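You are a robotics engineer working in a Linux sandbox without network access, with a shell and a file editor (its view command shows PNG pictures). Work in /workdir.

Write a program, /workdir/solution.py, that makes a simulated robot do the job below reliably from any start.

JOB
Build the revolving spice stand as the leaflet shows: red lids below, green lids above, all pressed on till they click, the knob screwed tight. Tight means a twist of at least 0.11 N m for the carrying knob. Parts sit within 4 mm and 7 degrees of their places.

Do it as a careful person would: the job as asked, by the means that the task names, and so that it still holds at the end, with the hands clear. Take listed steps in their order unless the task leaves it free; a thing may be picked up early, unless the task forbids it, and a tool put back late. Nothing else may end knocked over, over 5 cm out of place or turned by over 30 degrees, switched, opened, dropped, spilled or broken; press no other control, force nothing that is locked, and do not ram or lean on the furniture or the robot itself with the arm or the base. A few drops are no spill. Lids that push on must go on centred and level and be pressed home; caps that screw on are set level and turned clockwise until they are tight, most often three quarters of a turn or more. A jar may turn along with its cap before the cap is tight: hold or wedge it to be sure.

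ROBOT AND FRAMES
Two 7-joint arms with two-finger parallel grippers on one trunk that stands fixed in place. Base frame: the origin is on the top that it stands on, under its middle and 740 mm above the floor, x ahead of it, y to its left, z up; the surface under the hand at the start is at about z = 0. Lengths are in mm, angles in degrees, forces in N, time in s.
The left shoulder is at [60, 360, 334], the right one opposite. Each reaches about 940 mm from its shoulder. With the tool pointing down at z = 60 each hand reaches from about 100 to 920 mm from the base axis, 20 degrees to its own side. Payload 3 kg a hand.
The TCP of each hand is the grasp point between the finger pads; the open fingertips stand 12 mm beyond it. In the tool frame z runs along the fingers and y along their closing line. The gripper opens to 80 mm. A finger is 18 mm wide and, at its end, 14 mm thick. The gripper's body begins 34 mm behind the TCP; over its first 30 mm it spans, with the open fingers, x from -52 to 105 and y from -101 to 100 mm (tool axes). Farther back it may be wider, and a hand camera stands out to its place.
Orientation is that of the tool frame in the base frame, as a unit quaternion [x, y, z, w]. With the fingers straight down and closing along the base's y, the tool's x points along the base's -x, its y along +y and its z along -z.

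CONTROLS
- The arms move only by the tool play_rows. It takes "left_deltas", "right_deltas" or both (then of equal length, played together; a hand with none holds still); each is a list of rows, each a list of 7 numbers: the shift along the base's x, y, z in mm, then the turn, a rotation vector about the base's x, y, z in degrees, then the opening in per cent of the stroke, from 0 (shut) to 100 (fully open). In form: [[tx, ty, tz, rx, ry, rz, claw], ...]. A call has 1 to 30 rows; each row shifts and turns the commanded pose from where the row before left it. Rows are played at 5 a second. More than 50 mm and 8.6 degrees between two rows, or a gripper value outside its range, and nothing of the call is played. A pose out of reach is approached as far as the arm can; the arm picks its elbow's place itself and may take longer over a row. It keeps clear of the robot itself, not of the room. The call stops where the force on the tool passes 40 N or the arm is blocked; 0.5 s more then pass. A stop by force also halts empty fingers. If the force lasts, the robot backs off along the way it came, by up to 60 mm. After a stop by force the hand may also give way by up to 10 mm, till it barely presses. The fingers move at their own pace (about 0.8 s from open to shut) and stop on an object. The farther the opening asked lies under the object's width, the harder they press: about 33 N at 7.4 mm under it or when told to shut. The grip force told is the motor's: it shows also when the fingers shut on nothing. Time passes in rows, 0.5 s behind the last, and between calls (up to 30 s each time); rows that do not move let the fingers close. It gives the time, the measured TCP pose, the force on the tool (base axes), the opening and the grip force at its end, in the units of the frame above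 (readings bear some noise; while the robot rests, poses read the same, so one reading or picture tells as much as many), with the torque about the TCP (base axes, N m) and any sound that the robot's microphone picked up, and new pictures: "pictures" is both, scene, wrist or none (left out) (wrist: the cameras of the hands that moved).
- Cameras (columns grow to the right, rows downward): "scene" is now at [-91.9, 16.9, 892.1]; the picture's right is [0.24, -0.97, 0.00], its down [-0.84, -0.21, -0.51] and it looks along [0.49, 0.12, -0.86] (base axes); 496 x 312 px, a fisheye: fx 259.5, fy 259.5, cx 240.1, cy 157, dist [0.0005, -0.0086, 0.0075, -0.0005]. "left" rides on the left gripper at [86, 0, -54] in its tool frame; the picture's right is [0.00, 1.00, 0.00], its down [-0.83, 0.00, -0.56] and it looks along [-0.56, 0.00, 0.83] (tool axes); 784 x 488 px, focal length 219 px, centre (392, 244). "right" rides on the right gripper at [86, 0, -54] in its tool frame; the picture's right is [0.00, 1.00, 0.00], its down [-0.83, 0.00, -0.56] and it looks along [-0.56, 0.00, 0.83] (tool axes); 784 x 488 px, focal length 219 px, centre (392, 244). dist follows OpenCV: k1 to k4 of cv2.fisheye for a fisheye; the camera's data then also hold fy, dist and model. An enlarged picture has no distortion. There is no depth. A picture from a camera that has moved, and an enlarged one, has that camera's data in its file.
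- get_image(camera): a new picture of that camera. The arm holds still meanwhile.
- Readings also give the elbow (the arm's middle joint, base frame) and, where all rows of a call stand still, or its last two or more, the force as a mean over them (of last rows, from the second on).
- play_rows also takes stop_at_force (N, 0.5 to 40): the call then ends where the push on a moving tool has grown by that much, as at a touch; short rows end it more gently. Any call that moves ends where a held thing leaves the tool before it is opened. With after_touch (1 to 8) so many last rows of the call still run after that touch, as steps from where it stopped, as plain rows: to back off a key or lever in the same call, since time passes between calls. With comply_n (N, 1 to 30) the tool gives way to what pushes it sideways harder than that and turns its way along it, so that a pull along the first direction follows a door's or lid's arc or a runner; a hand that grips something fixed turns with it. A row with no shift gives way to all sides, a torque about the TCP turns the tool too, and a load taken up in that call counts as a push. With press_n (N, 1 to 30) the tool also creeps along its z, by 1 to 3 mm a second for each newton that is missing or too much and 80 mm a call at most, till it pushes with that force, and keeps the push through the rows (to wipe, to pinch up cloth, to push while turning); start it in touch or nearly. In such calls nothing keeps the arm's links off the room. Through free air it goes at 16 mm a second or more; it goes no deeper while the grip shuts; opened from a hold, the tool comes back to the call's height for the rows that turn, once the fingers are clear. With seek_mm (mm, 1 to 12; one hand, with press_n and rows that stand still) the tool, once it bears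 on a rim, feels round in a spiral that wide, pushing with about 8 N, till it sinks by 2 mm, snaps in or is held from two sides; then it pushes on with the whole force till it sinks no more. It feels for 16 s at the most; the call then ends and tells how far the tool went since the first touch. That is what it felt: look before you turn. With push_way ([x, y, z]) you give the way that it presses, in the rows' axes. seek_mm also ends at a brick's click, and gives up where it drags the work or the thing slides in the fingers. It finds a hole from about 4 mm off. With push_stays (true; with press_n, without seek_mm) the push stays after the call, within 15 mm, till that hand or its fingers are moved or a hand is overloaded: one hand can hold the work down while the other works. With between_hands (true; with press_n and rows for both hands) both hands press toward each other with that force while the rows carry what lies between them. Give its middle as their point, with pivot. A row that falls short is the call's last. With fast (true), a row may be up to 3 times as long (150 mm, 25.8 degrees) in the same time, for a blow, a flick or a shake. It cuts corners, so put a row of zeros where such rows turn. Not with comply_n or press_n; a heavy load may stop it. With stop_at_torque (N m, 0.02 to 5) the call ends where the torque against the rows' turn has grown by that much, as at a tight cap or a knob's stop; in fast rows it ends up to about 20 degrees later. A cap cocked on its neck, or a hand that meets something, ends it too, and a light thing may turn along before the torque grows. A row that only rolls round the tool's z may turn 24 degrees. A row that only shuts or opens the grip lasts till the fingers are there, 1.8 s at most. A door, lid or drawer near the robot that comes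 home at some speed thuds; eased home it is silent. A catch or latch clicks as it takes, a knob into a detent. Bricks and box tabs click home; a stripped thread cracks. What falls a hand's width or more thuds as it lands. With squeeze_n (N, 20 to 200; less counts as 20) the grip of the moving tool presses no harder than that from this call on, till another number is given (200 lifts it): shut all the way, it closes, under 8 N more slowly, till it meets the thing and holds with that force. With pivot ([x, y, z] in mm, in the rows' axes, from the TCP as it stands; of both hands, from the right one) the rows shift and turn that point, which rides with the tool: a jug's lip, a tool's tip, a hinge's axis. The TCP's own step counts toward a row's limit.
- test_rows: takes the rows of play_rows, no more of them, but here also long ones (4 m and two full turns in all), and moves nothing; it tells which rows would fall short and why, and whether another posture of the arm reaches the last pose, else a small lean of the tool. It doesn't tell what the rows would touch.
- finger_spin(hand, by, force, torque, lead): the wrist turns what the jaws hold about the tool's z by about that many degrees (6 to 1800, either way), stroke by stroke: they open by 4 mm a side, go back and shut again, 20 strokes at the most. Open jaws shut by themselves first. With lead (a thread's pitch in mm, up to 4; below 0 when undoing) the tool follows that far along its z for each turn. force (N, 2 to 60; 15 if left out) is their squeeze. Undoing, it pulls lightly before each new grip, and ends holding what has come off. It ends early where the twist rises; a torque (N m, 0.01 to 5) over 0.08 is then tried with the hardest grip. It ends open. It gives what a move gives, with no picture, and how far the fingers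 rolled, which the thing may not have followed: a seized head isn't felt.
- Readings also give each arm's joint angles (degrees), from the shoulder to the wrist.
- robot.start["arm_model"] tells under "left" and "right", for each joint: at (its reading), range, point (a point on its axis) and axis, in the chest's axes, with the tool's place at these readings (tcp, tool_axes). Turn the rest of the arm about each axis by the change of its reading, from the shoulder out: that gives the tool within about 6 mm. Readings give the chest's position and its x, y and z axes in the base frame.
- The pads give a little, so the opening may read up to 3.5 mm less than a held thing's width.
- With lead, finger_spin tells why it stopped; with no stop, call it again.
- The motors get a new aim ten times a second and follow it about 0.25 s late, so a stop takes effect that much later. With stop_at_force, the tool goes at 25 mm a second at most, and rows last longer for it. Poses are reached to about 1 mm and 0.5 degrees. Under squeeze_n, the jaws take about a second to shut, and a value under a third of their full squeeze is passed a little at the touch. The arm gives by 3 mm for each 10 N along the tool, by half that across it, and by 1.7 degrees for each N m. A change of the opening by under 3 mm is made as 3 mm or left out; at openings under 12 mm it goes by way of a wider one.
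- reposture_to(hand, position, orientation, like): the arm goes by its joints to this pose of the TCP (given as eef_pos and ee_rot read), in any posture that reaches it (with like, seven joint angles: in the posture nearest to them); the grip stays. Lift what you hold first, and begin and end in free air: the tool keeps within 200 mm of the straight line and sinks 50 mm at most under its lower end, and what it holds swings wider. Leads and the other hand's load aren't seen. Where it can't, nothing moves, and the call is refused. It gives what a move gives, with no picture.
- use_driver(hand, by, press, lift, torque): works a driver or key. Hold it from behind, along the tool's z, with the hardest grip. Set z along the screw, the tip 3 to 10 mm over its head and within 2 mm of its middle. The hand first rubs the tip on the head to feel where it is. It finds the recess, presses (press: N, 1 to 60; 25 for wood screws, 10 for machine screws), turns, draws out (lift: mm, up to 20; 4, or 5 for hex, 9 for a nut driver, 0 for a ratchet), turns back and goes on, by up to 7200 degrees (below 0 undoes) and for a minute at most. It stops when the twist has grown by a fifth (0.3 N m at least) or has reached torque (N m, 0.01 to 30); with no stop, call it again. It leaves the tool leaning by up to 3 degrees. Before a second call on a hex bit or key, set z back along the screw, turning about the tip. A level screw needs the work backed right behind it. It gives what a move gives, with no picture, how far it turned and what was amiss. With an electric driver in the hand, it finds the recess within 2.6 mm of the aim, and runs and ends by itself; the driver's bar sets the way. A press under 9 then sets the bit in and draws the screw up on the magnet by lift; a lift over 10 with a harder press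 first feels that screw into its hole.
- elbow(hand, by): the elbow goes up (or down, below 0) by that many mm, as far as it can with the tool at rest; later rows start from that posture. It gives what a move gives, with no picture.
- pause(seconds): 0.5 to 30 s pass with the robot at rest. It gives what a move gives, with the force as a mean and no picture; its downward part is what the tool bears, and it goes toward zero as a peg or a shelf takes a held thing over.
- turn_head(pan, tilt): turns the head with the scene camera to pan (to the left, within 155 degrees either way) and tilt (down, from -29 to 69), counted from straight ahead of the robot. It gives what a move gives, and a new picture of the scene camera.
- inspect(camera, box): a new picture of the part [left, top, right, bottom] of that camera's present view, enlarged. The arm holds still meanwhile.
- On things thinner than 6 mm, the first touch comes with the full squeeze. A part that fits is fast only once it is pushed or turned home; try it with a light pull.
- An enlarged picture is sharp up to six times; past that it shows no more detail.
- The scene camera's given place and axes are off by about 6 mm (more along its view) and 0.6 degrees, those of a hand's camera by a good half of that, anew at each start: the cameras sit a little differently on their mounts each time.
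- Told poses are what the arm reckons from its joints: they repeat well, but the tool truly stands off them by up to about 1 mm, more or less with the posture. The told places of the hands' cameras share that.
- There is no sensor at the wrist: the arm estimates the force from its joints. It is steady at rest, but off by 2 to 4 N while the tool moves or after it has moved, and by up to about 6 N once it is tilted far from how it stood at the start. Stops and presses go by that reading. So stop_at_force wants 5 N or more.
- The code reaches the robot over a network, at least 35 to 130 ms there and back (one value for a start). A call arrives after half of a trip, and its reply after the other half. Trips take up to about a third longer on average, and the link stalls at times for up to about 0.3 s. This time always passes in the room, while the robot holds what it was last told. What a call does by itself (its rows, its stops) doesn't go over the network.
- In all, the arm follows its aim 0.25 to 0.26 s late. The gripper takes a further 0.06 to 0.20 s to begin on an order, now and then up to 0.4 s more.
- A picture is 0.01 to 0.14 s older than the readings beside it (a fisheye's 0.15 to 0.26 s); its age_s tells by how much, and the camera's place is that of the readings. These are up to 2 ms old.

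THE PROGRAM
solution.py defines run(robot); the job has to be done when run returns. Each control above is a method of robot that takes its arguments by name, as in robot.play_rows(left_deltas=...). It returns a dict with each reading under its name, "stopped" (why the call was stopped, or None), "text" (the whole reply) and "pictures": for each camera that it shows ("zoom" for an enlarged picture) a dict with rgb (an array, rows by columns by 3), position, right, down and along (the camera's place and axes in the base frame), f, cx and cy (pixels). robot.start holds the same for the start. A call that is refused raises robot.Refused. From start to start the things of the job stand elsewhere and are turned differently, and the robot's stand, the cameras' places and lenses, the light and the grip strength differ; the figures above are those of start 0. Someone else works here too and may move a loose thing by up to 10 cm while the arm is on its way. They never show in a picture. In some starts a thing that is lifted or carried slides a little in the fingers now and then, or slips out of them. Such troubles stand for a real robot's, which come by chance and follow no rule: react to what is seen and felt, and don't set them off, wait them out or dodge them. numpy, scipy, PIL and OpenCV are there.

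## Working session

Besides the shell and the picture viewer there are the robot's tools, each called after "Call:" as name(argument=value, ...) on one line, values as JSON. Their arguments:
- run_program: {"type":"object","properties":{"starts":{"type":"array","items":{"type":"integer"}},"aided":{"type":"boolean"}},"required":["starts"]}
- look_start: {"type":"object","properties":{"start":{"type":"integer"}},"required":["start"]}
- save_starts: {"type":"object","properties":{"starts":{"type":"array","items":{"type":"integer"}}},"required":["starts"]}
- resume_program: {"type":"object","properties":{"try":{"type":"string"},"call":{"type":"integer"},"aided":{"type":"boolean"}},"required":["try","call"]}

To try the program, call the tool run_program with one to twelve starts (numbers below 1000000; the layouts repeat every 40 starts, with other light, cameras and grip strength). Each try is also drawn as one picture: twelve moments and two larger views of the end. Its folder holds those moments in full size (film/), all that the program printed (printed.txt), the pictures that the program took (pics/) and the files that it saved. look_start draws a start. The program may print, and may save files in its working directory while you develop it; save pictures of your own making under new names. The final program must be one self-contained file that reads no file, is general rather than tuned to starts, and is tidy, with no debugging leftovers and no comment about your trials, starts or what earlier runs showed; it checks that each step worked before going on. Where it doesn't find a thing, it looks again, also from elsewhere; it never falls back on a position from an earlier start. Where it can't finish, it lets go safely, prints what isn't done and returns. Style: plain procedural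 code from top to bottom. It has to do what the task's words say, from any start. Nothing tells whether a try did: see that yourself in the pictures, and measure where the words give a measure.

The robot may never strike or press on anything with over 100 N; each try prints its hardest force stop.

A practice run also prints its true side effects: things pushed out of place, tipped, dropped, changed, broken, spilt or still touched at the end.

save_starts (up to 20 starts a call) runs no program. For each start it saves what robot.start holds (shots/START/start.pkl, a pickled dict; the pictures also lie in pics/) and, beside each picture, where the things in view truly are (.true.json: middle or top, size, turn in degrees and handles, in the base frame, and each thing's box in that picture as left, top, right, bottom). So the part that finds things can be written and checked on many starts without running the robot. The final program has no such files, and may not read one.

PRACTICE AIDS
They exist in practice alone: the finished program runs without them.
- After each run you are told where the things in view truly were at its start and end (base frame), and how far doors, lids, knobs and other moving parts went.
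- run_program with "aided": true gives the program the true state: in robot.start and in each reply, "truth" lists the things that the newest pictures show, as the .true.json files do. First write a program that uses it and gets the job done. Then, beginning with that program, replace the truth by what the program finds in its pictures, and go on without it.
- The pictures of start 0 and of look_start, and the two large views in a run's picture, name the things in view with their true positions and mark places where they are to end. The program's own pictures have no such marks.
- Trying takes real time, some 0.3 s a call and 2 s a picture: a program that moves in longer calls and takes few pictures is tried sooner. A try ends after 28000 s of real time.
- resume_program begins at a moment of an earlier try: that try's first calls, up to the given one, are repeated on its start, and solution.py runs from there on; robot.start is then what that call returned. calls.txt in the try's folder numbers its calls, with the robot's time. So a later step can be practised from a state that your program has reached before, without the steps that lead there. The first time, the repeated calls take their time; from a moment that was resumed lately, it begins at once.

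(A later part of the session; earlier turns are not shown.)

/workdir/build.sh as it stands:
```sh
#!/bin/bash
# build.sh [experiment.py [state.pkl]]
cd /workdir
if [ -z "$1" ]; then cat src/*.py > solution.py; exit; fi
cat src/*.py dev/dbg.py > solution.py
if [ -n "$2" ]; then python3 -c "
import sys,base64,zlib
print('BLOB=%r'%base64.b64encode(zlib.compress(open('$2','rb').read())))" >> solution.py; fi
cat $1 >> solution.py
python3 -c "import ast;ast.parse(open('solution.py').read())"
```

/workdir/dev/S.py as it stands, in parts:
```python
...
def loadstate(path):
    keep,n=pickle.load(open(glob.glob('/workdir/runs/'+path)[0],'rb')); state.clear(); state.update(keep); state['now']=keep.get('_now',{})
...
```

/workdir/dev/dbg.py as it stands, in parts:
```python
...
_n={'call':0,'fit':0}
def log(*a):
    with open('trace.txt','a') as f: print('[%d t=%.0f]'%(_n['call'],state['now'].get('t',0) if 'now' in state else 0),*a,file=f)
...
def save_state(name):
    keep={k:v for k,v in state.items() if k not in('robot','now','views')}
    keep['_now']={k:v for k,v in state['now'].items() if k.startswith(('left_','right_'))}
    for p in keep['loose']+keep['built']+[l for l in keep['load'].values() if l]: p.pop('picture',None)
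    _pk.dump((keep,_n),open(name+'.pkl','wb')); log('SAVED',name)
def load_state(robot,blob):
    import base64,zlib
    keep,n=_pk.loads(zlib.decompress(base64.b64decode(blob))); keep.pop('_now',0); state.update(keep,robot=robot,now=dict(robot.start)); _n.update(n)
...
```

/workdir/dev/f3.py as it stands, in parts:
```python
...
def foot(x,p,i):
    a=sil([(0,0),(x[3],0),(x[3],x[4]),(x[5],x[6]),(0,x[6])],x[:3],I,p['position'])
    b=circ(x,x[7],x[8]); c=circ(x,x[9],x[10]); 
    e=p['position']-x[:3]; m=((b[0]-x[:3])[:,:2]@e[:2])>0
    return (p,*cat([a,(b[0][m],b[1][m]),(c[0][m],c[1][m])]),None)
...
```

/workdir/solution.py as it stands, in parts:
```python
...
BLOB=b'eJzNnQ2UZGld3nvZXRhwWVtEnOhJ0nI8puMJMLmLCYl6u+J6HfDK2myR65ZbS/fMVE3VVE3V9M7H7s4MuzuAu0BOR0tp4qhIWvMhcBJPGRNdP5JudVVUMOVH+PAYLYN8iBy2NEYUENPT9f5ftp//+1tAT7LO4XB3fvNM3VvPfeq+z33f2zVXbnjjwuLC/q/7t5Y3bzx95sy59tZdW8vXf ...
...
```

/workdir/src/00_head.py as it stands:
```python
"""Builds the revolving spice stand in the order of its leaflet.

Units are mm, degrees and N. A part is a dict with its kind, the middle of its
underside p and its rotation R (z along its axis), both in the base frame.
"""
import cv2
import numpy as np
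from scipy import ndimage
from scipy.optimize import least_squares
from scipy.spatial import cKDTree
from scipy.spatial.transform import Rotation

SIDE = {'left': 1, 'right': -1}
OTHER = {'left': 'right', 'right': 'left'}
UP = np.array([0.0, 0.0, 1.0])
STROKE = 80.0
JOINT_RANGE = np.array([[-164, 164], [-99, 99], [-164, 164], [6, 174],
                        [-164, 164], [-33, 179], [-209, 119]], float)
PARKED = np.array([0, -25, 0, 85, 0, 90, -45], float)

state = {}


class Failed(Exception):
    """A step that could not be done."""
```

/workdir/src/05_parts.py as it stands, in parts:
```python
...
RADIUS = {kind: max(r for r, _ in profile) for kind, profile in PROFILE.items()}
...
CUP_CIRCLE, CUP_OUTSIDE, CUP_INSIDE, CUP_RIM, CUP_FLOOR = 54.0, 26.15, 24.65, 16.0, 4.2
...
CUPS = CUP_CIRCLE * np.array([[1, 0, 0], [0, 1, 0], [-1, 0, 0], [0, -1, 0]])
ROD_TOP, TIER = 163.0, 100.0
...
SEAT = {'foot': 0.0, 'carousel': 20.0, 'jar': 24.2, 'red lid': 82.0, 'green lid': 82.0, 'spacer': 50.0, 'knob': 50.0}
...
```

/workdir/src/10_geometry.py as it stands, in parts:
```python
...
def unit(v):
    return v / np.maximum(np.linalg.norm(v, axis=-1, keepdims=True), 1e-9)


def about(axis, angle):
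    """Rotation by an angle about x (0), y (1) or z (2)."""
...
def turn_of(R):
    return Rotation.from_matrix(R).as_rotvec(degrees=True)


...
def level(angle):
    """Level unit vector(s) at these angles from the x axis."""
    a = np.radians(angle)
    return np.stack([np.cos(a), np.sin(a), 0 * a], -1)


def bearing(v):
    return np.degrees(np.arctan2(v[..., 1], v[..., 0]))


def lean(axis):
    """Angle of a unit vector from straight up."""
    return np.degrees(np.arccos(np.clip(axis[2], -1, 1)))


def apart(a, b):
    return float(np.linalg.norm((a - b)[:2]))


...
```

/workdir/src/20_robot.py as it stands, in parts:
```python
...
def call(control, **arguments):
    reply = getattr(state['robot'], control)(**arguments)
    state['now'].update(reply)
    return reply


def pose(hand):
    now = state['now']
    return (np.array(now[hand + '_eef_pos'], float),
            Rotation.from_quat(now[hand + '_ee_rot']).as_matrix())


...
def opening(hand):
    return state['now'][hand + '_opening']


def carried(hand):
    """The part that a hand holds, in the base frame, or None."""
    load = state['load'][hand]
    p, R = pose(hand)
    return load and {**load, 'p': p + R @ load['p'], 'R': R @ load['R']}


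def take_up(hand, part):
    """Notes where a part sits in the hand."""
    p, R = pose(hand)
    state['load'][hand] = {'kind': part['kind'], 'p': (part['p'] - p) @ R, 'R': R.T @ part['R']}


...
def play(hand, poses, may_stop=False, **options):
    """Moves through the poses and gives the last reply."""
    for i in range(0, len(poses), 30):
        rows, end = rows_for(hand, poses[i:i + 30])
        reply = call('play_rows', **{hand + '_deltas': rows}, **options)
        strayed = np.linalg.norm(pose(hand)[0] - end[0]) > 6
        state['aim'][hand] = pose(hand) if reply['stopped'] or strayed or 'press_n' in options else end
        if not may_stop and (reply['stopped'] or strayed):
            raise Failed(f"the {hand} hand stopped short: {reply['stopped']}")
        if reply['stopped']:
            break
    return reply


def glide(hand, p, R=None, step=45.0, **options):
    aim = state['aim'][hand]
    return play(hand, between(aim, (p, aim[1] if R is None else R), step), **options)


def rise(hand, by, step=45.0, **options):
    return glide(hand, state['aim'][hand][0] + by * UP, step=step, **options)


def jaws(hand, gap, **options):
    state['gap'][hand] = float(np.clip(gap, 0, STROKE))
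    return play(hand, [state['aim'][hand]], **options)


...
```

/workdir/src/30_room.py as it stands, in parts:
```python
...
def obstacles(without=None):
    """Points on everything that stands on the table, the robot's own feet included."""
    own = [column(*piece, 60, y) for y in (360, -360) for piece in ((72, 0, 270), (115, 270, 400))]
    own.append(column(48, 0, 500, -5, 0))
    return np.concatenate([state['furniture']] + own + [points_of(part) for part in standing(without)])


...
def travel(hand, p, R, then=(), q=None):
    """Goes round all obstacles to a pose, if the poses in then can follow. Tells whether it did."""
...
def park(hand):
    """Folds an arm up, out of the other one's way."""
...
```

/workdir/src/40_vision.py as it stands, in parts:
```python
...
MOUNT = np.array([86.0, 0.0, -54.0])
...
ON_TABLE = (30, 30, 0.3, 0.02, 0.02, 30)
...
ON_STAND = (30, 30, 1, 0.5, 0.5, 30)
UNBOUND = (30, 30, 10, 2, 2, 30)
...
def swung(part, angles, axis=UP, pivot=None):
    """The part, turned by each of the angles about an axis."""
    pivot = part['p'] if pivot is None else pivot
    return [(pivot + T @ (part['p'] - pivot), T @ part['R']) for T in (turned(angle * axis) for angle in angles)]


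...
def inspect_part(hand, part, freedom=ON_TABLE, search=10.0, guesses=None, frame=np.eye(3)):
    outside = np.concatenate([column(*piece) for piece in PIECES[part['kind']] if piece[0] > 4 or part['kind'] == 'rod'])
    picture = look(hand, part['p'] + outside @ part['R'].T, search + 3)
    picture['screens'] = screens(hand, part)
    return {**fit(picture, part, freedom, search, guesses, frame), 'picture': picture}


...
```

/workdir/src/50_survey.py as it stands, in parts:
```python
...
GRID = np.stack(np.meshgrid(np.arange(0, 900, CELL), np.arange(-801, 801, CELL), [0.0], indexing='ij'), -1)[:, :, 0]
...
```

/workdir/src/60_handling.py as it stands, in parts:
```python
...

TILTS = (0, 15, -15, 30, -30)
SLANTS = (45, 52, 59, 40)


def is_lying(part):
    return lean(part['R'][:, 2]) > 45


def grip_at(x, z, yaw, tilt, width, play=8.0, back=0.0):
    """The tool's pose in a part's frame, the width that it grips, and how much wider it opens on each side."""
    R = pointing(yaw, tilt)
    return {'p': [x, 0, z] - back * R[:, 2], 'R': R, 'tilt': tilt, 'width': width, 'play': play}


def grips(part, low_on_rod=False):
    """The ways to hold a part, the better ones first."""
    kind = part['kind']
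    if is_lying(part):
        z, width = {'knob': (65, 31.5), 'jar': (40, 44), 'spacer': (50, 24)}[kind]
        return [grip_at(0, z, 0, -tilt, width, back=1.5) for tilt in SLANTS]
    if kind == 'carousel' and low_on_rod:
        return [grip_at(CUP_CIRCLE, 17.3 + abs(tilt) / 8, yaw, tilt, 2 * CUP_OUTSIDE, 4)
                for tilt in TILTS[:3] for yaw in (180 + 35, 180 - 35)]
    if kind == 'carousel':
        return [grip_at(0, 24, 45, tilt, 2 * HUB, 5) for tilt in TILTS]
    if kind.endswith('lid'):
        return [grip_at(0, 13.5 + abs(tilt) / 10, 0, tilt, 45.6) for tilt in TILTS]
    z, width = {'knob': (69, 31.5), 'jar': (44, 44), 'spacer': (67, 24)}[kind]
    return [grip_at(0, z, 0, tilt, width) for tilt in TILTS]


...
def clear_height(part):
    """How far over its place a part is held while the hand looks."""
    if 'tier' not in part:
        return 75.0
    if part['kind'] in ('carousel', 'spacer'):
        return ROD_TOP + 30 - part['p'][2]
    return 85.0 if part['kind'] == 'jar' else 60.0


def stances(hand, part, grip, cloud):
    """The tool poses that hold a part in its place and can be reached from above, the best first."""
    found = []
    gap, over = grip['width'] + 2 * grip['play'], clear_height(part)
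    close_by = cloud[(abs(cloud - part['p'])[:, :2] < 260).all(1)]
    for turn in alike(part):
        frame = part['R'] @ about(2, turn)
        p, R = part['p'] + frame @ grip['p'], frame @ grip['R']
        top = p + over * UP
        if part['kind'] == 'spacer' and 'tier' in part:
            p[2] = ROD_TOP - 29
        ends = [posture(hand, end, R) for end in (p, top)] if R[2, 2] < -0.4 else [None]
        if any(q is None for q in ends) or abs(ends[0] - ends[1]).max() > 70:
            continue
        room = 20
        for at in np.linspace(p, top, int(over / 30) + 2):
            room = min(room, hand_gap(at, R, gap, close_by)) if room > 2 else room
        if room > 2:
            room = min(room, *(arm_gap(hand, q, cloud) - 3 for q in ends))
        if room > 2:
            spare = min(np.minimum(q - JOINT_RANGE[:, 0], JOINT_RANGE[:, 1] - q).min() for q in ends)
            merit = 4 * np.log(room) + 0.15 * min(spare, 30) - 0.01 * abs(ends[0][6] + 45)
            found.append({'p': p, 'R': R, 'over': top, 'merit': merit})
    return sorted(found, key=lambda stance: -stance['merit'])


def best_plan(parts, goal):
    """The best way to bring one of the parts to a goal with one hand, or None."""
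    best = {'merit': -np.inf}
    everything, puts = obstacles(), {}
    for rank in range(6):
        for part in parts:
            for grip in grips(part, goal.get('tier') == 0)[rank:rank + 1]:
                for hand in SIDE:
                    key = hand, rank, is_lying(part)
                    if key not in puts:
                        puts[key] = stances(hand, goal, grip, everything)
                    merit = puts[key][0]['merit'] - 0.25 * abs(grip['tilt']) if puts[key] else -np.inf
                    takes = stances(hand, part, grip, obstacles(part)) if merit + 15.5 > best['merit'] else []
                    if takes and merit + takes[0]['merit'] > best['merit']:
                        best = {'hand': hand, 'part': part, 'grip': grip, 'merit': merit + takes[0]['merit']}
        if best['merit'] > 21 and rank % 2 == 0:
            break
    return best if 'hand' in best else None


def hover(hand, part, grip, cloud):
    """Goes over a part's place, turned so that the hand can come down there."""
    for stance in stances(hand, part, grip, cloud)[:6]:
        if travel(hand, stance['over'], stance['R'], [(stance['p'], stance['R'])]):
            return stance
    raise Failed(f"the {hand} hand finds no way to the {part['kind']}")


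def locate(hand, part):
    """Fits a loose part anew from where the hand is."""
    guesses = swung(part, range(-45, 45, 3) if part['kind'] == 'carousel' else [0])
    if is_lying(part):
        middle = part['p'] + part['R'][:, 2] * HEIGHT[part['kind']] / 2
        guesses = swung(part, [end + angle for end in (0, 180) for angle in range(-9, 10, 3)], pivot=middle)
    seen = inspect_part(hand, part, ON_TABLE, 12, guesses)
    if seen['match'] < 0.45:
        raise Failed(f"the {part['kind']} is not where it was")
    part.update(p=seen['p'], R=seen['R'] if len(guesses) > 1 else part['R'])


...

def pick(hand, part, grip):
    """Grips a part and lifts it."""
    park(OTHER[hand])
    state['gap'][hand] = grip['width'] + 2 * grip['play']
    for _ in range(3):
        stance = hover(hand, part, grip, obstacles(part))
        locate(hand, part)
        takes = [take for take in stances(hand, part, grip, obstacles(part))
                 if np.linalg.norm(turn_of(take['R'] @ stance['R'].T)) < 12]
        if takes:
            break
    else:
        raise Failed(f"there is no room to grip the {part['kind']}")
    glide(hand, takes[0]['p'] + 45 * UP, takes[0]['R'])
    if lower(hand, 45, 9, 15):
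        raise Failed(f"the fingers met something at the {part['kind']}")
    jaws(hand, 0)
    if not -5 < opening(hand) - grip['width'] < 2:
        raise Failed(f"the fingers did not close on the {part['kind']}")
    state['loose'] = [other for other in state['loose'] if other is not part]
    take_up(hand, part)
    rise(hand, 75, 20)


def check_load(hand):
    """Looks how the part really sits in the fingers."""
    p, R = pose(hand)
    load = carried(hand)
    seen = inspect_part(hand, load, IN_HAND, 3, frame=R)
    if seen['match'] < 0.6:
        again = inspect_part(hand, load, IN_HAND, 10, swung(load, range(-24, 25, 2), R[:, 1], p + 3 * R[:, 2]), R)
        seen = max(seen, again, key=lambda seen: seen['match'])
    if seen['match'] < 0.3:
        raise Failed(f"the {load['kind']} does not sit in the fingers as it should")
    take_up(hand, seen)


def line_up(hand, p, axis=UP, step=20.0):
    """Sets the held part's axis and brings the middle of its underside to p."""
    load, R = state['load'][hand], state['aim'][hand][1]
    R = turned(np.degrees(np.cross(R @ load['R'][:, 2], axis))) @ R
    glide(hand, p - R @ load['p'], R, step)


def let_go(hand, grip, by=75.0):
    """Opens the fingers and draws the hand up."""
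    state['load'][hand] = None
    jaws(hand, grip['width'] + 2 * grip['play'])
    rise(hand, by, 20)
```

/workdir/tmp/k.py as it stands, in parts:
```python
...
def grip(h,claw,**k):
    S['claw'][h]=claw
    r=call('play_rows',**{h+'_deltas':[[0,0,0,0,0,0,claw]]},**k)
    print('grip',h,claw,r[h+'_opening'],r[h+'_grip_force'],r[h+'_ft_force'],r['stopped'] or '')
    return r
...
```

View /workdir/tmp/a.png

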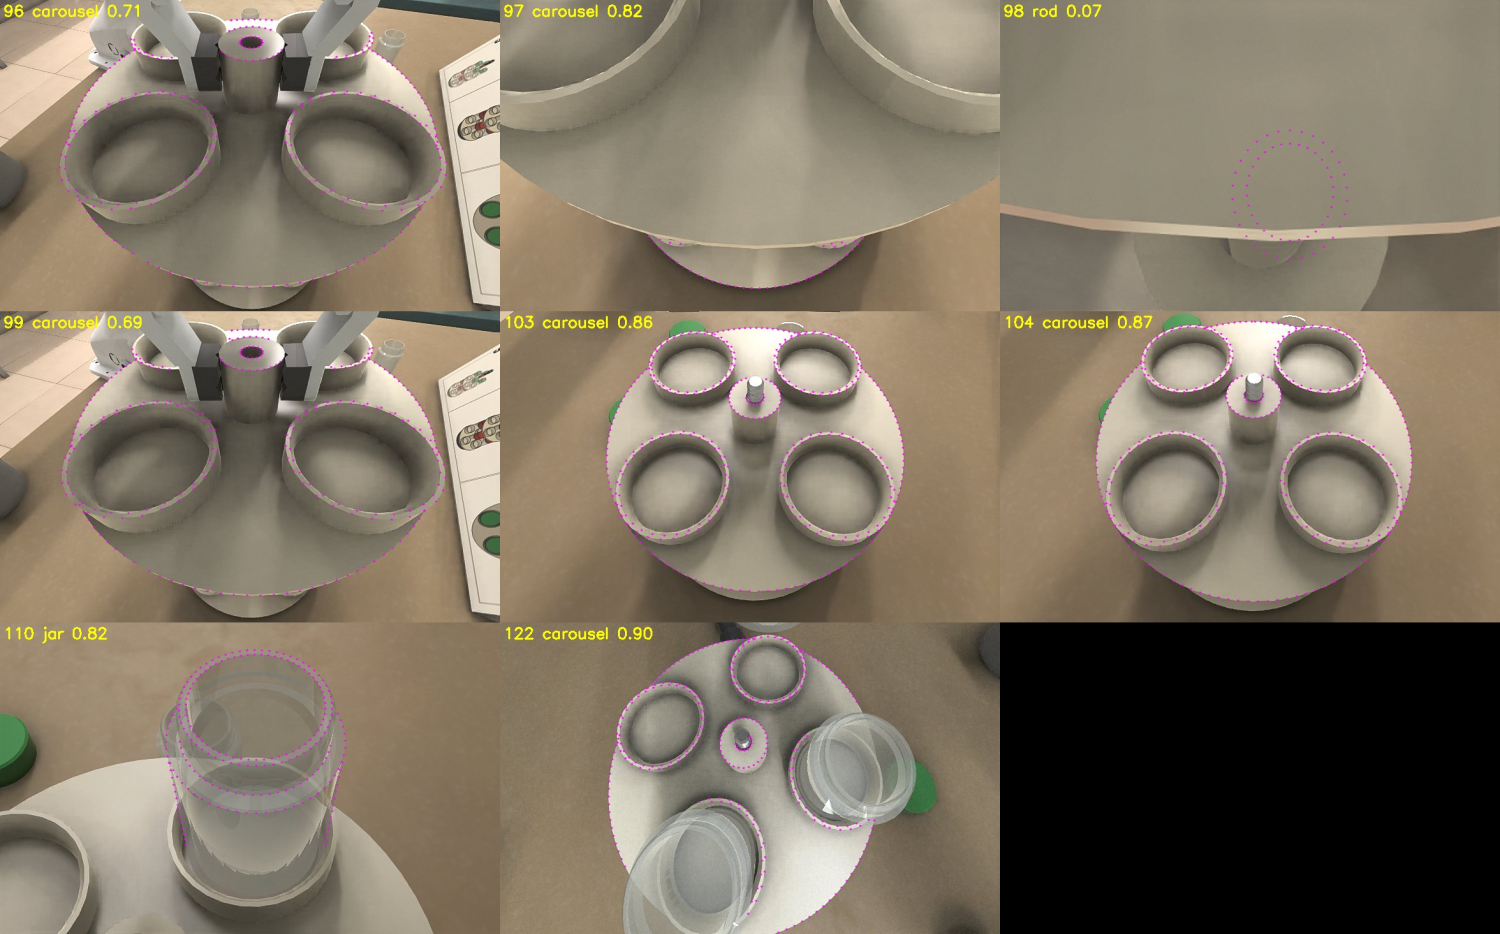

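```bash
cd /workdir && python3 - <<'E'
import json,glob,numpy as np
rows=[]
for f in glob.glob('/workdir/shots/*/pics/*.true.json'):
    for t in json.load(open(f))['things']:
        m=t['centre']; rows.append((round(np.hypot(m[0]-60,abs(m[1])-360)),t['name'][:10],round(m[0]),round(m[1]),int(f.split('/')[3])))
rows=sorted(set(rows)); print(len(rows)); print(rows[:22]); print(sorted(rows,key=lambda r:r[2])[:8])
E
python3 - <<'E'
p='/workdir/src/20_robot.py'; s=open(p).read()
s=s.replace("""        if not may_stop and (reply['stopped'] or strayed):""","""        if state['load'][hand] and opening(hand) < state['grip'][hand]['width'] - 8:
            raise Failed(f"the {state['load'][hand]['kind']} slipped from the fingers")
        if not may_stop and (reply['stopped'] or strayed):""")
open(p,'w').write(s)

p='/workdir/src/60_handling.py'; s=open(p).read()
s=s.replace("TILTS = (0, 15, -15, 30, -30)\n","TILTS = (0, 15, -15, 30, -30, 45)\n")
s=s.replace('''def grips(part, low_on_rod=False):
    """The ways to hold a part, the better ones first."""
    kind = part['kind']
''','''def grips(part, goal):
    """The ways to hold a part that is to go to a goal, the better ones first."""
    kind = part['kind']
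    tilts = TILTS if 'tier' not in goal else TILTS[:1 if kind == 'knob' else 3 if kind in THREADED else 5]
''')
s=s.replace("if kind == 'carousel' and low_on_rod:","if kind == 'carousel' and goal.get('tier') == 0:")
s=s.replace("for tilt in TILTS[:3] for yaw","for tilt in tilts for yaw").replace("for tilt in TILTS]","for tilt in tilts]")
s=s.replace("'jar': (44, 44), 'spacer'","'jar': (46, 44), 'spacer'")
s=s.replace("grips(part, goal.get('tier') == 0)","grips(part, goal)")
s=s.replace("if part['kind'] in ('carousel', 'spacer'):\n        return ROD_TOP + 30","if part['kind'] in THREADED:\n        return ROD_TOP + 30")
s=s.replace("SLANTS = (45, 52, 59, 40)\n","SLANTS = (45, 52, 59, 40)\nTHREADED = ('carousel', 'spacer', 'knob')\n")
a=s.index('def hover('); b=s.index('def locate(')
s=s[:a]+'''def hover(hand, part, grip, cloud):
    """Goes over a part's place, turned so that the hand can come down there. Gives that stance, or None."""
    for stance in stances(hand, part, grip, cloud)[:6]:
        if travel(hand, stance['over'], stance['R'], [(stance['p'], stance['R'])]):
            return stance
    return None


'''+s[b:]
a=s.index('def pick('); b=s.index('def check_load(')
s=s[:a]+'''def pick(hand, part, grip):
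    """Grips a part and lifts it."""
    park(OTHER[hand])
    state['grip'][hand] = grip
    state['gap'][hand] = grip['width'] + 2 * grip['play']
    takes = []
    for _ in range(3):
        stance = None if takes else hover(hand, part, grip, obstacles(part))
        if stance:
            locate(hand, part)
            takes = [take for take in stances(hand, part, grip, obstacles(part))
                     if np.linalg.norm(turn_of(take['R'] @ stance['R'].T)) < 12]
    if not takes:
        state['no way'].append((hand, grip['tilt'], part['p']))
        raise Blocked(f"the {hand} hand finds no way to the {part['kind']}")
    glide(hand, takes[0]['p'] + 45 * UP, takes[0]['R'])
    if lower(hand, 45, 9, 15):
        raise Failed(f"the fingers met something at the {part['kind']}")
    jaws(hand, 0)
    if not -5 < opening(hand) - grip['width'] < 2:
        raise Failed(f"the fingers did not close on the {part['kind']}")
    state['loose'] = [other for other in state['loose'] if other is not part]
    take_up(hand, part)
    rise(hand, 75, 20)


'''+s[b:]
s=s.replace("""                    takes = stances(hand, part, grip, obstacles(part)) if merit + 15.5 > best['merit'] else []
""","""                    hopeless = merit + 15.5 <= best['merit'] or any(
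                        (hand, grip['tilt']) == tried[:2] and apart(part['p'], tried[2]) < 15 for tried in state['no way'])
                    takes = [] if hopeless else stances(hand, part, grip, obstacles(part))
""")
a=s.index('def let_go(')
s=s[:a]+'''def let_go(hand, by=75.0):
    """Opens the fingers and draws the hand up."""
    state['load'][hand] = None
    jaws(hand, state['grip'][hand]['width'] + 2 * state['grip'][hand]['play'])
    rise(hand, by, 20)


def free_places(part):
    """Places on the table with room all round a part, the handiest first."""
    spots = GRID[50:215:8, 60:475:8].reshape(-1, 3)
    room = cKDTree(obstacles(part)[:, :2]).query(spots[:, :2])[0]
    merit = np.minimum(room, 110) - 0.1 * np.linalg.norm(spots - [400, 0, 0], axis=1)
    chosen = []
    for i in np.argsort(-merit):
        if room[i] > RADIUS[part['kind']] + 20 and all(apart(spots[i], c) > 70 for c in chosen + [part['p']]):
            chosen.append(spots[i])
    return [{'kind': part['kind'], 'p': spot, 'R': np.eye(3)} for spot in chosen[:12]]


def put_down(hand, places):
    """Stands the held part upright on the first of the places that the hand can reach."""
    for place in places:
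        if hover(hand, place, state['grip'][hand], obstacles()):
            check_load(hand)
            line_up(hand, place['p'] + 12 * UP)
            lower(hand, 14, 6)
            let_go(hand)
            state['loose'].append(place)
            return
    raise Failed(f'the {hand} hand finds no place to put its load down')


def make_way(wanted):
    """Stands one of the wanted parts where it can be gripped, or else moves one of their neighbours."""
    def distance(part):
        return min(apart(part['p'], other['p']) for other in wanted)

    for part in sorted(state['loose'], key=distance):
        places = free_places(part) if distance(part) < RADIUS[part['kind']] + 150 else []
        for i, place in enumerate(places[:6]):
            plan = best_plan([part], place)
            if plan:
                pick(plan['hand'], part, plan['grip'])
                put_down(plan['hand'], places[i:])
                return
    raise Failed(f"no {wanted[0]['kind']} is in reach")
'''
open(p,'w').write(s)

p='/workdir/src/00_head.py'; s=open(p).read()
s=s.replace('''    """A step that could not be done."""
''','''    """A step that went wrong, so that the table has to be looked over again."""


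class Blocked(Failed):
    """A plan that proved impossible before anything was touched."""
''')
open(p,'w').write(s)
E
cat > src/70_steps.py <<'E'


# -------------------------------------------------------- building the stand

ORDER = (('carousel', 0), ('jar', 0), ('red lid', 0), ('spacer', 0),
         ('carousel', 1), ('jar', 1), ('green lid', 1), ('knob', 1))


def place_of(kind, tier, cup=None):
    """Where a part belongs on the stand as that stands now."""
    R = about(2, state['yaw'][tier])
    p = state['axis'] + (SEAT[kind] + TIER * tier) * UP + (0 if cup is None else R @ CUPS[cup])
    return {'kind': kind, 'tier': tier, 'cup': cup, 'p': p, 'R': R}


def renewed(place):
    return place_of(place['kind'], place['tier'], place['cup'])


def open_places():
    """The places that are still empty, step by step of the leaflet."""
    filled = {(part['kind'], part['tier'], part['cup']) for part in state['built']}
    steps = [[place_of(kind, tier, cup) for cup in ([None] if kind in THREADED else range(4))
              if (kind, tier, cup) not in filled] for kind, tier in ORDER]
    return [places for places in steps if places]


def sight_stand(hand):
    """Fits the stand anew by its highest carousel, or by its foot."""
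    part = [part for part in state['built'] if part['kind'] in ('foot', 'carousel')][-1]
    bare = part['kind'] == 'foot'
    seen = inspect_part(hand, part, ON_TABLE if bare else ON_STAND, 10, swung(part, [0] if bare else range(-42, 45, 3)))
    if seen['match'] < 0.35:
        raise Failed('the stand is not where it was')
    state['axis'] = seen['p'] * [1, 1, 0]
    if not bare:
        state['yaw'][part['tier']:] = bearing(seen['R'][:, 0])
    state['built'] = [renewed(part) for part in state['built']]


def sight_rod(hand):
    """Brings the camera over the stand, clear of the held part, and gives the rod's axis."""
    p, R = state['aim'][hand]
    load = state['load'][hand]
    clear = max(72, load['p'][0] + RADIUS[load['kind']] + 25)
    travel(hand, p + (state['axis'] - p - R @ [clear, 0, MOUNT[2]]) * [1, 1, 0] + 10 * UP, R)
    sight_stand(hand)
    rod = inspect_part(hand, {'kind': 'rod', 'p': state['axis'], 'R': np.eye(3)}, (3, 3, 0.3, 0.001, 0.001, 0.001), 3)
    axis = rod['p'] * [1, 1, 0] if rod['match'] > 0.6 else state['axis']
    if not travel(hand, p, R):
        raise Failed(f'the {hand} hand finds no way back to the rod')
    return axis


def height_of(hand):
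    return carried(hand)['p'][2]


def thread(hand):
    """Brings the bore of the held part over the end of the rod."""
    for _ in range(3):
        axis = sight_rod(hand)
        check_load(hand)
        inward = (pose(hand)[0] - carried(hand)['p']) * [1, 1, 0] / CUP_CIRCLE
        line_up(hand, axis + 0.5 * inward + (ROD_TOP + 4) * UP, unit(UP - 0.008 * inward))
        lower(hand, 13, 8)
        check_load(hand)
        if height_of(hand) < ROD_TOP - 3 and apart(carried(hand)['p'], axis) < 4:
            return
        rise(hand, 40, 20)
    raise Failed(f"the {carried(hand)['kind']} does not go onto the rod")


def slide_on(hand, goal):
    """Lowers a carousel or the spacer down the rod, as far as the rod's end lets the hand go."""
    thread(hand)
    way = height_of(hand) - goal['p'][2] + 1
    if apart(pose(hand)[0], goal['p']) < 20:
        way = min(way, pose(hand)[0][2] - ROD_TOP + 29)
    lower(hand, way, 9)
    if goal['kind'] == 'carousel':
        state['yaw'][goal['tier']:] = bearing(carried(hand)['R'][:, 0])
    let_go(hand, goal['p'][2] + clear_height(goal) - height_of(hand))


def seat_jar(hand, goal):
    for _ in range(3):
        sight_stand(hand)
        check_load(hand)
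        seat = renewed(goal)['p']
        line_up(hand, seat + 84 * UP)
        lower(hand, 86, 6)
        if height_of(hand) < seat[2] + 4:
            return let_go(hand, 85)
        rise(hand, seat[2] + 85 - height_of(hand), 20)
    raise Failed('the jar does not go into its cup')


def press(hand):
    """Presses down in rising steps until something snaps. Tells whether it did."""
    for force in (6, 12, 20, 28):
        lower(hand, 20, force)
        if 'snap' in state['now']['text']:
            return True
    return False


def press_lid(hand, goal):
    sight_stand(hand)
    jar = place_of('jar', goal['tier'], goal['cup'])
    seen = inspect_part(hand, jar, ON_STAND, 4)
    jar = seen if seen['match'] > 0.35 else jar
    check_load(hand)
    line_up(hand, jar['p'] + 73 * jar['R'][:, 2], jar['R'][:, 2])
    snapped = press(hand)
    let_go(hand, 60)
    if not snapped:
        raise Failed(f"the {goal['kind']} did not click")


def screw_on(hand, goal):
    thread(hand)
    lower(hand, 10, 6)
    state['load'][hand] = None
    call('finger_spin', hand=hand, by=1800, force=15, torque=0.16, lead=1.25)
    state['aim'][hand] = pose(hand)
    let_go(hand)


def sits(hand, goal):
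    """Tells whether the camera sees a part in its place."""
    guesses = swung(goal, range(-42, 45, 3)) if goal['kind'] == 'carousel' else None
    seen = inspect_part(hand, goal, UNBOUND, 4, guesses)
    return seen['match'] > 0.4 and np.linalg.norm(seen['p'] - goal['p']) < 3.5 and lean(seen['R'][:, 2]) < 5


def add_part(places):
    """Fills one of the places, or makes way for that."""
    kind = places[0]['kind']
    parts = [part for part in state['loose'] if part['kind'] == kind]
    if not parts:
        raise Failed(f'no {kind} is to be seen')
    for goal in places:
        plan = best_plan([part for part in parts if not is_lying(part)], goal)
        if plan:
            break
    else:
        return make_way(parts)
    hand = plan['hand']
    pick(hand, plan['part'], plan['grip'])
    if not hover(hand, goal, plan['grip'], obstacles()):
        return put_down(hand, free_places(carried(hand)))
    mount = {'carousel': slide_on, 'spacer': slide_on, 'jar': seat_jar, 'knob': screw_on}.get(kind, press_lid)
    mount(hand, goal)
    if not sits(hand, renewed(goal)):
        raise Failed(f'the {kind} is not seen in its place')
    state['built'].append(renewed(goal))
E
cat > src/80_begin.py <<'E'


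# --------------------------------------------------------------- the whole

def begin(robot):
    state.update(robot=robot, now=dict(robot.start), loose=[], built=[], surveys=0, yaw=np.zeros(2),
                 furniture=np.zeros((0, 3)), walls=(900, -700, 800))
    state['no way'] = []
    state['aim'] = {hand: pose(hand) for hand in SIDE}
    state['gap'] = {hand: STROKE for hand in SIDE}
    state['grip'] = {hand: None for hand in SIDE}
    state['load'] = {hand: None for hand in SIDE}
    state['focal'] = {hand: robot.start['pictures'][hand]['f'] for hand in SIDE}
    state['camera fix'] = {hand: np.zeros(6) for hand in SIDE}
    for hand in SIDE:
        glide(hand, pose(hand)[0] * [1, 1, 0] + [-30, 0, 370])
E
cat >> dev/dbg.py <<'E'
_pick=pick
def pick(hand,part,grip):
    log('PICK',part['kind'],hand,part['p'],'tilt',grip['tilt'],'cpu %.0f'%_tm.process_time()); return _pick(hand,part,grip)
_lower=lower
def lower(hand,by,*a):
    r=_lower(hand,by,*a); c=carried(hand)
    if c: log('LOWER',c['kind'],'by %.0f'%by,a,'rel',c['p']-state['axis'],r,'lag %.1f'%(pose(hand)[0][2]-state['aim'][hand][0][2]))
    return r
E
cat > dev/e10.py <<'E'
def run(robot):
    load_state(robot,BLOB)
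    state['no way']=[]; state['grip']={h:None for h in SIDE}; state['yaw']=np.array([state['yaw'][0],state['yaw'][1]])
    while open_places()[0][0]['kind']!='knob' or is_lying([p for p in state['loose'] if p['kind']=='knob'][0]):
        add_part(open_places()[0]); save_state('s%d'%_n['call'])
E
./build.sh dev/e10.py runs/020_start2/failed_461.pkl
```

```text
320
[(131, 'spice jar', 190, 342, 1), (143, 'jar lid', 202, -347, 13), (150, 'jar lid', 188, -282, 12), (152, 'spice jar', 209, -388, 9), (155, 'spice jar', 214, -342, 15), (156, 'jar lid', 93, -208, 5), (157, 'jar lid', 165, 243, 5), (158, 'jar lid', 169, -245, 14), (163, 'jar lid', 213, 304, 10), (164, 'spice jar', 210, 426, 16), (165, 'spice jar', 191, 260, 12), (165, 'spice jar', 222, -390, 4), (169, 'spice jar', 226, 394, 5), (172, 'jar lid', 232, 349, 3), (174, 'jar lid', 126, 199, 2), (174, 'spice jar', 217, 284, 6), (178, 'spice jar', 229, 305, 17), (178, 'spice jar', 238, -363, 12), (181, 'jar lid', 241, -347, 8), (182, 'spice jar', 166, 212, 18), (183, 'spice jar', 219, 269, 1), (189, 'jar lid', 236, 290, 15)]
[(266, 'spice jar', 69, 94, 7), (211, 'spacer tub', 90, -151, 9), (156, 'jar lid', 93, -208, 5), (325, 'jar lid', 100, 37, 2), (235, 'jar lid', 112, 131, 12), (213, 'spice jar', 116, 154, 14), (216, 'spacer tub', 116, -151, 8), (317, 'spacer tub', 119, 49, 19)]
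```

Call:
resume_program(try="020_start2", call=461)

```text
start 2: the program crashed; ended at 690 s after 114 calls; force stops 0; side effects: none; picture: runs/021_start2/film.png
truly, at the start (base frame, mm): spice stand foot middle [359.0, 66.0, 81.0], turned -9.0 degrees; jar carousel middle [483.0, 268.0, 15.0], turned -89.0 degrees; spice jar middle [222.0, 469.0, 34.0], turned -95.0 degrees; spice jar middle [348.0, 210.0, 34.0], turned 175.0 degrees; spice jar middle [306.0, 346.0, 34.0], turned 166.0 degrees; spice jar middle [497.0, 461.0, 34.0], turned -19.0 degrees; jar carousel middle [659.0, -108.0, 15.0], turned -109.0 degrees; spice jar middle [493.0, -170.0, 34.0], turned -64.0 degrees; spice jar middle [333.0, -414.0, 34.0], turned 71.0 degrees; spice jar middle [516.0, -342.0, 34.0], turned 128.0 degrees; spice jar middle [450.0, -436.0, 34.0], turned 79.0 degrees; spacer tube middle [553.0, 401.0, 35.0], turned -120.0 degrees; jar lid middle [544.0, 42.0, 9.0], turned -7.0 degrees; jar lid middle [100.0, 37.0, 9.0], turned 68.0 degrees; jar lid middle [126.0, 199.0, 9.0], turned -4.0 degrees; jar lid middle [292.0, -188.0, 9.0], turned -68.0 degrees
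truly, at the end (base frame, mm): spice stand foot middle [359.0, 66.0, 81.0], turned -9.0 degrees; jar carousel middle [359.0, 67.0, 135.0], turned -69.0 degrees; spice jar middle [407.0, 45.0, 158.0], turned -179.0 degrees; spice jar middle [337.0, 18.0, 158.0], turned 165.0 degrees; spice jar middle [334.0, 19.0, 58.0], turned 155.0 degrees; spice jar middle [309.0, 88.0, 158.0], turned -164.0 degrees; jar carousel middle [358.0, 67.0, 35.0], turned -72.0 degrees; spice jar middle [310.0, 91.0, 58.0], turned 45.0 degrees; spice jar middle [407.0, 42.0, 58.0], turned -61.0 degrees; spice jar middle [382.0, 115.0, 58.0], turned 175.0 degrees; spice jar middle [380.0, 115.0, 158.0], turned 144.0 degrees; spacer tube middle [359.0, 66.0, 85.0], turned 170.0 degrees; jar lid middle [382.0, 115.0, 91.0], turned 26.0 degrees; jar lid middle [334.0, 19.0, 91.0], turned 115.0 degrees; jar lid middle [310.0, 91.0, 91.0], turned -140.0 degrees; jar lid middle [309.0, 88.0, 191.0], turned 117.0 degrees
Traceback (most recent call last):
  File "solution.py", line 1221, in run
    add_part(open_places()[0]); save_state('s%d'%_n['call'])
    ~~~~~~~~^^^^^^^^^^^^^^^^^^
  File "solution.py", line 1136, in add_part
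    return make_way(parts)
  File "solution.py", line 988, in make_way
    raise Failed(f"no {wanted[0]['kind']} is in reach")
<run_path>.Failed: no knob is in reach
```

```bash
cd /workdir && grep -E "PICK|LOWER|FAILED|heard|fit|test_rows" runs/021_start2/trace.txt | sed 's/  */ /g; s/ p \[[^]]*\] moved/ mv/; s/the force on the tool.*//' | cut -c1-130; cat > tmp/q.py <<'E'
import sys; sys.path.insert(0,'/workdir/dev')
from S import *
loadstate('021*/failed_*.pkl')
k=state['loose'][0]; print(state['loose'])
pl=free_places(k); print([p['p'] for p in pl])
for g in grips(k,pl[0]):
    for h in SIDE:
        print(h,g['tilt'],len(stances(h,k,g,obstacles(k))),[len(stances(h,p,g,obstacles())) for p in pl[:6]])
E
python3 tmp/q.py
```

```text
[461 t=541] PICK jar left [225. 471. 0.] tilt 45 cpu 3
[465 t=550] fit 125 jar match 0.91 mv [-3.18 -2.38 0.36] turn [-0. -0. -0.01]
[473 t=565] fit 126 jar match 0.75 mv [-0.56 -0.45 -0.39] turn [-0.03 -0.4 -0.3 ]
[475 t=568] LOWER jar by 14 (6,) rel [ 151.5 -135.33 -0.05] True lag 0.0
[477 t=571] PICK jar left [510. -69. 0.] tilt 0 cpu 4
[481 t=575] fit 127 jar match 0.90 mv [-0.64 0.13 0.19] turn [-0. -0. -0.16]
[488 t=584] fit 128 carousel match 0.90 mv [ 0.5 -0.24 -0.17] turn [-0.03 -0.09 -0.05]
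[489 t=584] fit 129 jar match 0.63 mv [-0.15 0.5 0.41] turn [-0.17 -0.08 -0.01]
[491 t=590] LOWER jar by 86 (6,) rel [ 49.22 -21.83 122.98] False lag 0.8
[494 t=592] fit 130 jar match 0.79 mv [-0. -0.09 0.29] turn [-0. 0.11 0.3 ]
[494 t=592] PICK green lid left [ 351. -306. 0.] tilt 0 cpu 5
[498 t=597] fit 131 green lid match 0.94 mv [-3.24 6.18 -0.25] turn [ 0. -0. -0.29]
[506 t=608] fit 132 carousel match 0.88 mv [-0.46 0.34 0.13] turn [-0.09 -0.03 -0.09]
[507 t=608] fit 133 jar match 0.70 mv [ 0.9 -0.05 -0.12] turn [-0.12 -0.01 -0.07]
[508 t=608] fit 134 green lid match 1.00 mv [ 0.19 -0.39 0.25] turn [-0.1 -0.19 -0. ]
[510 t=611] LOWER green lid by 20 (6,) rel [ 23.18 49.98 181.79] True lag 0.0
[511 t=612] play_rows left {'stop_at_force': 12} p [383.1, 116.9, 194.0] F [-0.6, -0.6, 1.8] T [-0.03, 0.04, -0.1] open 44.9 | hea
[511 t=612] LOWER green lid by 20 (12,) rel [ 23.88 49.68 180.19] True lag 0.0
[514 t=614] fit 135 green lid match 0.95 mv [ 0.85 -0.83 -0.3 ] turn [-0.12 0.17 0.37]
[514 t=614] PICK green lid right [ 447. -255. 0.] tilt 0 cpu 7
[520 t=625] fit 136 green lid match 0.97 mv [ 0.43 1.17 -0.31] turn [-0. 0. 0.27]
[528 t=636] fit 137 carousel match 0.84 mv [ 0.62 -1.2 -0.1 ] turn [-0.04 0.11 -1.11]
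[529 t=636] fit 138 jar match 0.86 mv [ 0.15 -0.1 -0.06] turn [-0.04 0.09 0.07]
[530 t=636] fit 139 green lid match 0.95 mv [ 0.34 -0.98 -0. ] turn [-0.14 0.05 -0.01]
[532 t=640] LOWER green lid by 20 (6,) rel [-47.97 23.15 182.19] True lag 0.0
[533 t=641] play_rows right {'stop_at_force': 12} p [310.1, 88.8, 194.5] F [2.9, -2.5, -0.5] T [0.25, 0.33, 0.18] open 44.7 | hear
[533 t=641] LOWER green lid by 20 (12,) rel [-48.37 23.05 180.99] True lag 0.0
[536 t=643] fit 140 green lid match 0.99 mv [ 1.27 -1.41 -0.5 ] turn [0.35 0.07 0.27]
[536 t=643] PICK green lid right [216. 102. 0.] tilt 0 cpu 8
[540 t=650] fit 141 green lid match 0.97 mv [-0.6 0.52 -0.39] turn [0. 0. 1.91]
[547 t=661] fit 142 carousel match 0.81 mv [ 1.2 0.23 -0.1 ] turn [-0.04 -0. 1.01]
[548 t=661] fit 143 jar match 0.79 mv [-0.07 0.66 -0.17] turn [ 0.04 -0.01 -0.38]
[549 t=661] fit 144 green lid match 0.89 mv [ 1.31 -0.69 0.32] turn [ 0.21 -0.35 0.01]
[551 t=665] LOWER green lid by 20 (6,) rel [-21.69 -47.99 181.69] True lag 0.0
[552 t=666] play_rows right {'stop_at_force': 12} p [338.0, 19.4, 194.5] F [1.1, -1.5, 2.9] T [0.2, 0.18, 0.06] open 44.9 | heard:
[552 t=666] LOWER green lid by 20 (12,) rel [-21.59 -48.19 180.79] True lag 0.0
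[555 t=668] fit 145 green lid match 0.96 mv [ 0.41 1.25 -0.4 ] turn [0.09 0.13 0.68]
[555 t=668] PICK green lid right [216. 228. 0.] tilt -15 cpu 11
[559 t=673] fit 146 green lid match 0.94 mv [ 1.09 1.61 -0.19] turn [ 0. -0. -0.5]
[567 t=683] fit 147 carousel match 0.74 mv [-0.26 0.92 -0.3 ] turn [ 0.12 -0.11 0.35]
[568 t=683] fit 148 jar match 0.83 mv [-0.53 -1.03 -0.23] turn [ 0.01 -0.08 0.14]
[569 t=683] fit 149 green lid match 0.93 mv [-0.85 -1.09 0.66] turn [-0.07 -0.25 0.16]
[571 t=687] LOWER green lid by 20 (6,) rel [ 49.42 -22.68 181.5 ] True lag 0.0
[572 t=688] play_rows right {'stop_at_force': 12} p [408.7, 43.7, 195.2] F [0.8, -1.0, 2.1] T [0.04, 0.25, 0.25] open 45.0 | heard
[572 t=688] LOWER green lid by 20 (12,) rel [ 49.46 -22.79 180.1 ] True lag 0.0
[575 t=690] fit 150 green lid match 0.94 mv [-1.7 -0.35 -0.17] turn [ 0.02 -0.03 0.12]
[575 t=690] FAILED no knob is in reach
[{'kind': 'knob', 'p': array([ 372.96, -155.39,   11.09]), 'R': array([[-0.01, -0.98, -0.2 ],
       [ 0.03, -0.2 ,  0.98],
       [-1.  ,  0.  ,  0.03]]), 'score': np.float32(0.87741375)}]
[array([ 438., -117.,    0.]), array([510., -69.,   0.]), array([ 294., -117.,    0.]), array([ 510., -141.,    0.]), array([582., -45.,   0.]), array([222., -69.,   0.]), array([ 438., -189.,    0.]), array([ 582., -117.,    0.]), array([ 294., -189.,    0.]), array([174.,   3.,   0.]), array([ 222., -141.,    0.]), array([486., 219.,   0.])]
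left -45 0 [7, 7, 6, 3, 0, 4]
right -45 0 [9, 11, 5, 11, 8, 2]
left -52 0 [4, 1, 4, 3, 0, 4]
right -52 0 [9, 8, 3, 11, 8, 2]
left -59 0 [0, 0, 0, 0, 0, 0]
right -59 0 [0, 0, 0, 0, 0, 0]
left -40 0 [7, 9, 6, 4, 0, 4]
right -40 0 [9, 11, 5, 11, 11, 2]
```

```bash
cd /workdir && python3 - <<'E'
p='/workdir/src/60_handling.py'; s=open(p).read()
s=s.replace("TILTS = (0, 15, -15, 30, -30, 45)\n","TILTS = (0, 15, -15, 30, -30, 45, 60)\n")
s=s.replace("SLANTS = (45, 52, 59, 40)\n","SLANTS = (-45, 70, -52, 82, -38, 62, 89)\n")
s=s.replace("return [grip_at(0, z, 0, -tilt, width, back=1.5) for tilt in SLANTS]","return [grip_at(0, z, 180 * (tilt > 0), tilt, width, back=1.5) for tilt in SLANTS]")
s=s.replace("return [grip_at(0, 13.5 + abs(tilt) / 10, 0, tilt, 45.6) for tilt in tilts]","return [grip_at(0, 1.7 + level(abs(tilt)) @ [12, 9, 0], 0, tilt, 45.6) for tilt in tilts]")
s=s.replace("if R[2, 2] < -0.4 else","if R[2, 2] < 0 else")
s=s.replace("for rank in range(6):","for rank in range(len(TILTS)):")
open(p,'w').write(s)
E
cat > tmp/q.py <<'E'
import sys,time; sys.path.insert(0,'/workdir/dev')
from S import *
loadstate('021*/failed_*.pkl')
k=state['loose'][0]
pl=free_places(k)
for flip in (0,1):
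  for g in grips(k,pl[0]):
    for h in SIDE:
        print(h,g['tilt'],len(stances(h,k,g,obstacles(k))),[len(stances(h,p,g,obstacles())) for p in pl[:6]],end=' | ')
    print()
  t=time.time(); b=best_plan([k],pl[0]); print(b and (b['hand'],b['grip']['tilt'],b['merit']),time.time()-t)
  k['p'],k['R']=swung(k,[180],pivot=k['p']+38*k['R'][:,2])[0]
E
python3 tmp/q.py
cat > dev/e10.py <<'E'
def run(robot):
    load_state(robot,BLOB)
    while is_lying(state['loose'][0]):
        try: add_part(open_places()[0])
        except Blocked: pass
    save_state('stood')
    goal=open_places()[0][0]; plan=best_plan(state['loose'],goal); hand=plan['hand']
    pick(hand,plan['part'],plan['grip']); hover(hand,goal,plan['grip'],obstacles())
    axis=sight_rod(hand); check_load(hand)
    line_up(hand, axis+(ROD_TOP+4)*UP)
    lower(hand,20,6); check_load(hand); save_state('onrod')
    call('get_image',camera=hand)
E
./build.sh dev/e10.py runs/021_start2/failed_575.pkl
```

```text
left -45 0 [7, 7, 6, 3, 0, 4] | right -45 0 [9, 11, 5, 11, 8, 2] | 
left 70 0 [7, 4, 5, 3, 2, 2] | right 70 0 [9, 7, 9, 10, 4, 3] | 
left -52 0 [4, 1, 4, 3, 0, 4] | right -52 0 [9, 8, 3, 11, 8, 2] | 
left 82 0 [2, 3, 0, 3, 1, 2] | right 82 0 [9, 6, 7, 8, 4, 3] | 
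left -38 0 [7, 9, 5, 4, 0, 4] | right -38 0 [9, 11, 5, 11, 10, 2] | 
left 62 0 [8, 4, 7, 6, 3, 3] | right 62 0 [9, 9, 8, 12, 5, 2] | 
left 89 0 [1, 2, 0, 3, 0, 3] | right 89 0 [9, 6, 3, 6, 4, 3] | 
None 1.0225684642791748
left -45 1 [7, 7, 6, 3, 0, 4] | right -45 1 [9, 11, 5, 11, 8, 2] | 
left 70 1 [7, 4, 5, 3, 2, 2] | right 70 1 [9, 7, 9, 10, 4, 3] | 
left -52 1 [4, 1, 4, 3, 0, 4] | right -52 1 [9, 8, 3, 11, 8, 2] | 
left 82 0 [2, 3, 0, 3, 1, 2] | right 82 1 [9, 6, 6, 8, 4, 3] | 
left -38 0 [7, 9, 5, 4, 0, 4] | right -38 0 [9, 11, 5, 11, 10, 2] | 
left 62 1 [8, 4, 7, 6, 3, 3] | right 62 1 [9, 9, 8, 12, 5, 2] | 
left 89 0 [1, 2, 0, 2, 0, 3] | right 89 1 [9, 6, 3, 6, 4, 3] | 
('left', -45, np.float64(16.574780327945078)) 0.9101636409759521
```

Call:
resume_program(try="021_start2", call=575)

```text
start 2: the program crashed; ended at 690 s after 0 calls; force stops 0; side effects: none; picture: runs/022_start2/film.png
truly, at the start (base frame, mm): spice stand foot middle [359.0, 66.0, 81.0], turned -9.0 degrees; jar carousel middle [483.0, 268.0, 15.0], turned -89.0 degrees; spice jar middle [222.0, 469.0, 34.0], turned -95.0 degrees; spice jar middle [348.0, 210.0, 34.0], turned 175.0 degrees; spice jar middle [306.0, 346.0, 34.0], turned 166.0 degrees; spice jar middle [497.0, 461.0, 34.0], turned -19.0 degrees; jar carousel middle [659.0, -108.0, 15.0], turned -109.0 degrees; spice jar middle [493.0, -170.0, 34.0], turned -64.0 degrees; spice jar middle [333.0, -414.0, 34.0], turned 71.0 degrees; spice jar middle [516.0, -342.0, 34.0], turned 128.0 degrees; spice jar middle [450.0, -436.0, 34.0], turned 79.0 degrees; spacer tube middle [553.0, 401.0, 35.0], turned -120.0 degrees; jar lid middle [544.0, 42.0, 9.0], turned -7.0 degrees; jar lid middle [100.0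, 37.0, 9.0], turned 68.0 degrees; jar lid middle [126.0, 199.0, 9.0], turned -4.0 degrees; jar lid middle [292.0, -188.0, 9.0], turned -68.0 degrees
truly, at the end (base frame, mm): spice stand foot middle [359.0, 66.0, 81.0], turned -9.0 degrees; jar carousel middle [359.0, 67.0, 135.0], turned -69.0 degrees; spice jar middle [407.0, 45.0, 158.0], turned -179.0 degrees; spice jar middle [337.0, 18.0, 158.0], turned 165.0 degrees; spice jar middle [334.0, 19.0, 58.0], turned 155.0 degrees; spice jar middle [309.0, 88.0, 158.0], turned -164.0 degrees; jar carousel middle [358.0, 67.0, 35.0], turned -72.0 degrees; spice jar middle [310.0, 91.0, 58.0], turned 45.0 degrees; spice jar middle [380.0, 115.0, 158.0], turned 144.0 degrees; jar lid middle [309.0, 88.0, 191.0], turned 117.0 degrees; jar lid middle [337.0, 18.0, 191.0], turned 97.0 degrees; jar lid middle [380.0, 115.0, 191.0], turned 36.0 degrees; jar lid middle [407.0, 45.0, 191.0], turned 64.0 degrees; carrying knob middle [365.0, -112.0, 15.0], turned -79.0 degrees; leaflet middle [698.0, 272.0, 133.0], turned -92.0 degrees
Traceback (most recent call last):
  File "solution.py", line 1220, in run
    try: add_part(open_places()[0])
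         ~~~~~~~~^^^^^^^^^^^^^^^^^^
  File "solution.py", line 1136, in add_part
    return make_way(parts)
  File "solution.py", line 988, in make_way
    raise Failed(f"no {wanted[0]['kind']} is in reach")
<run_path>.Failed: no knob is in reach
```

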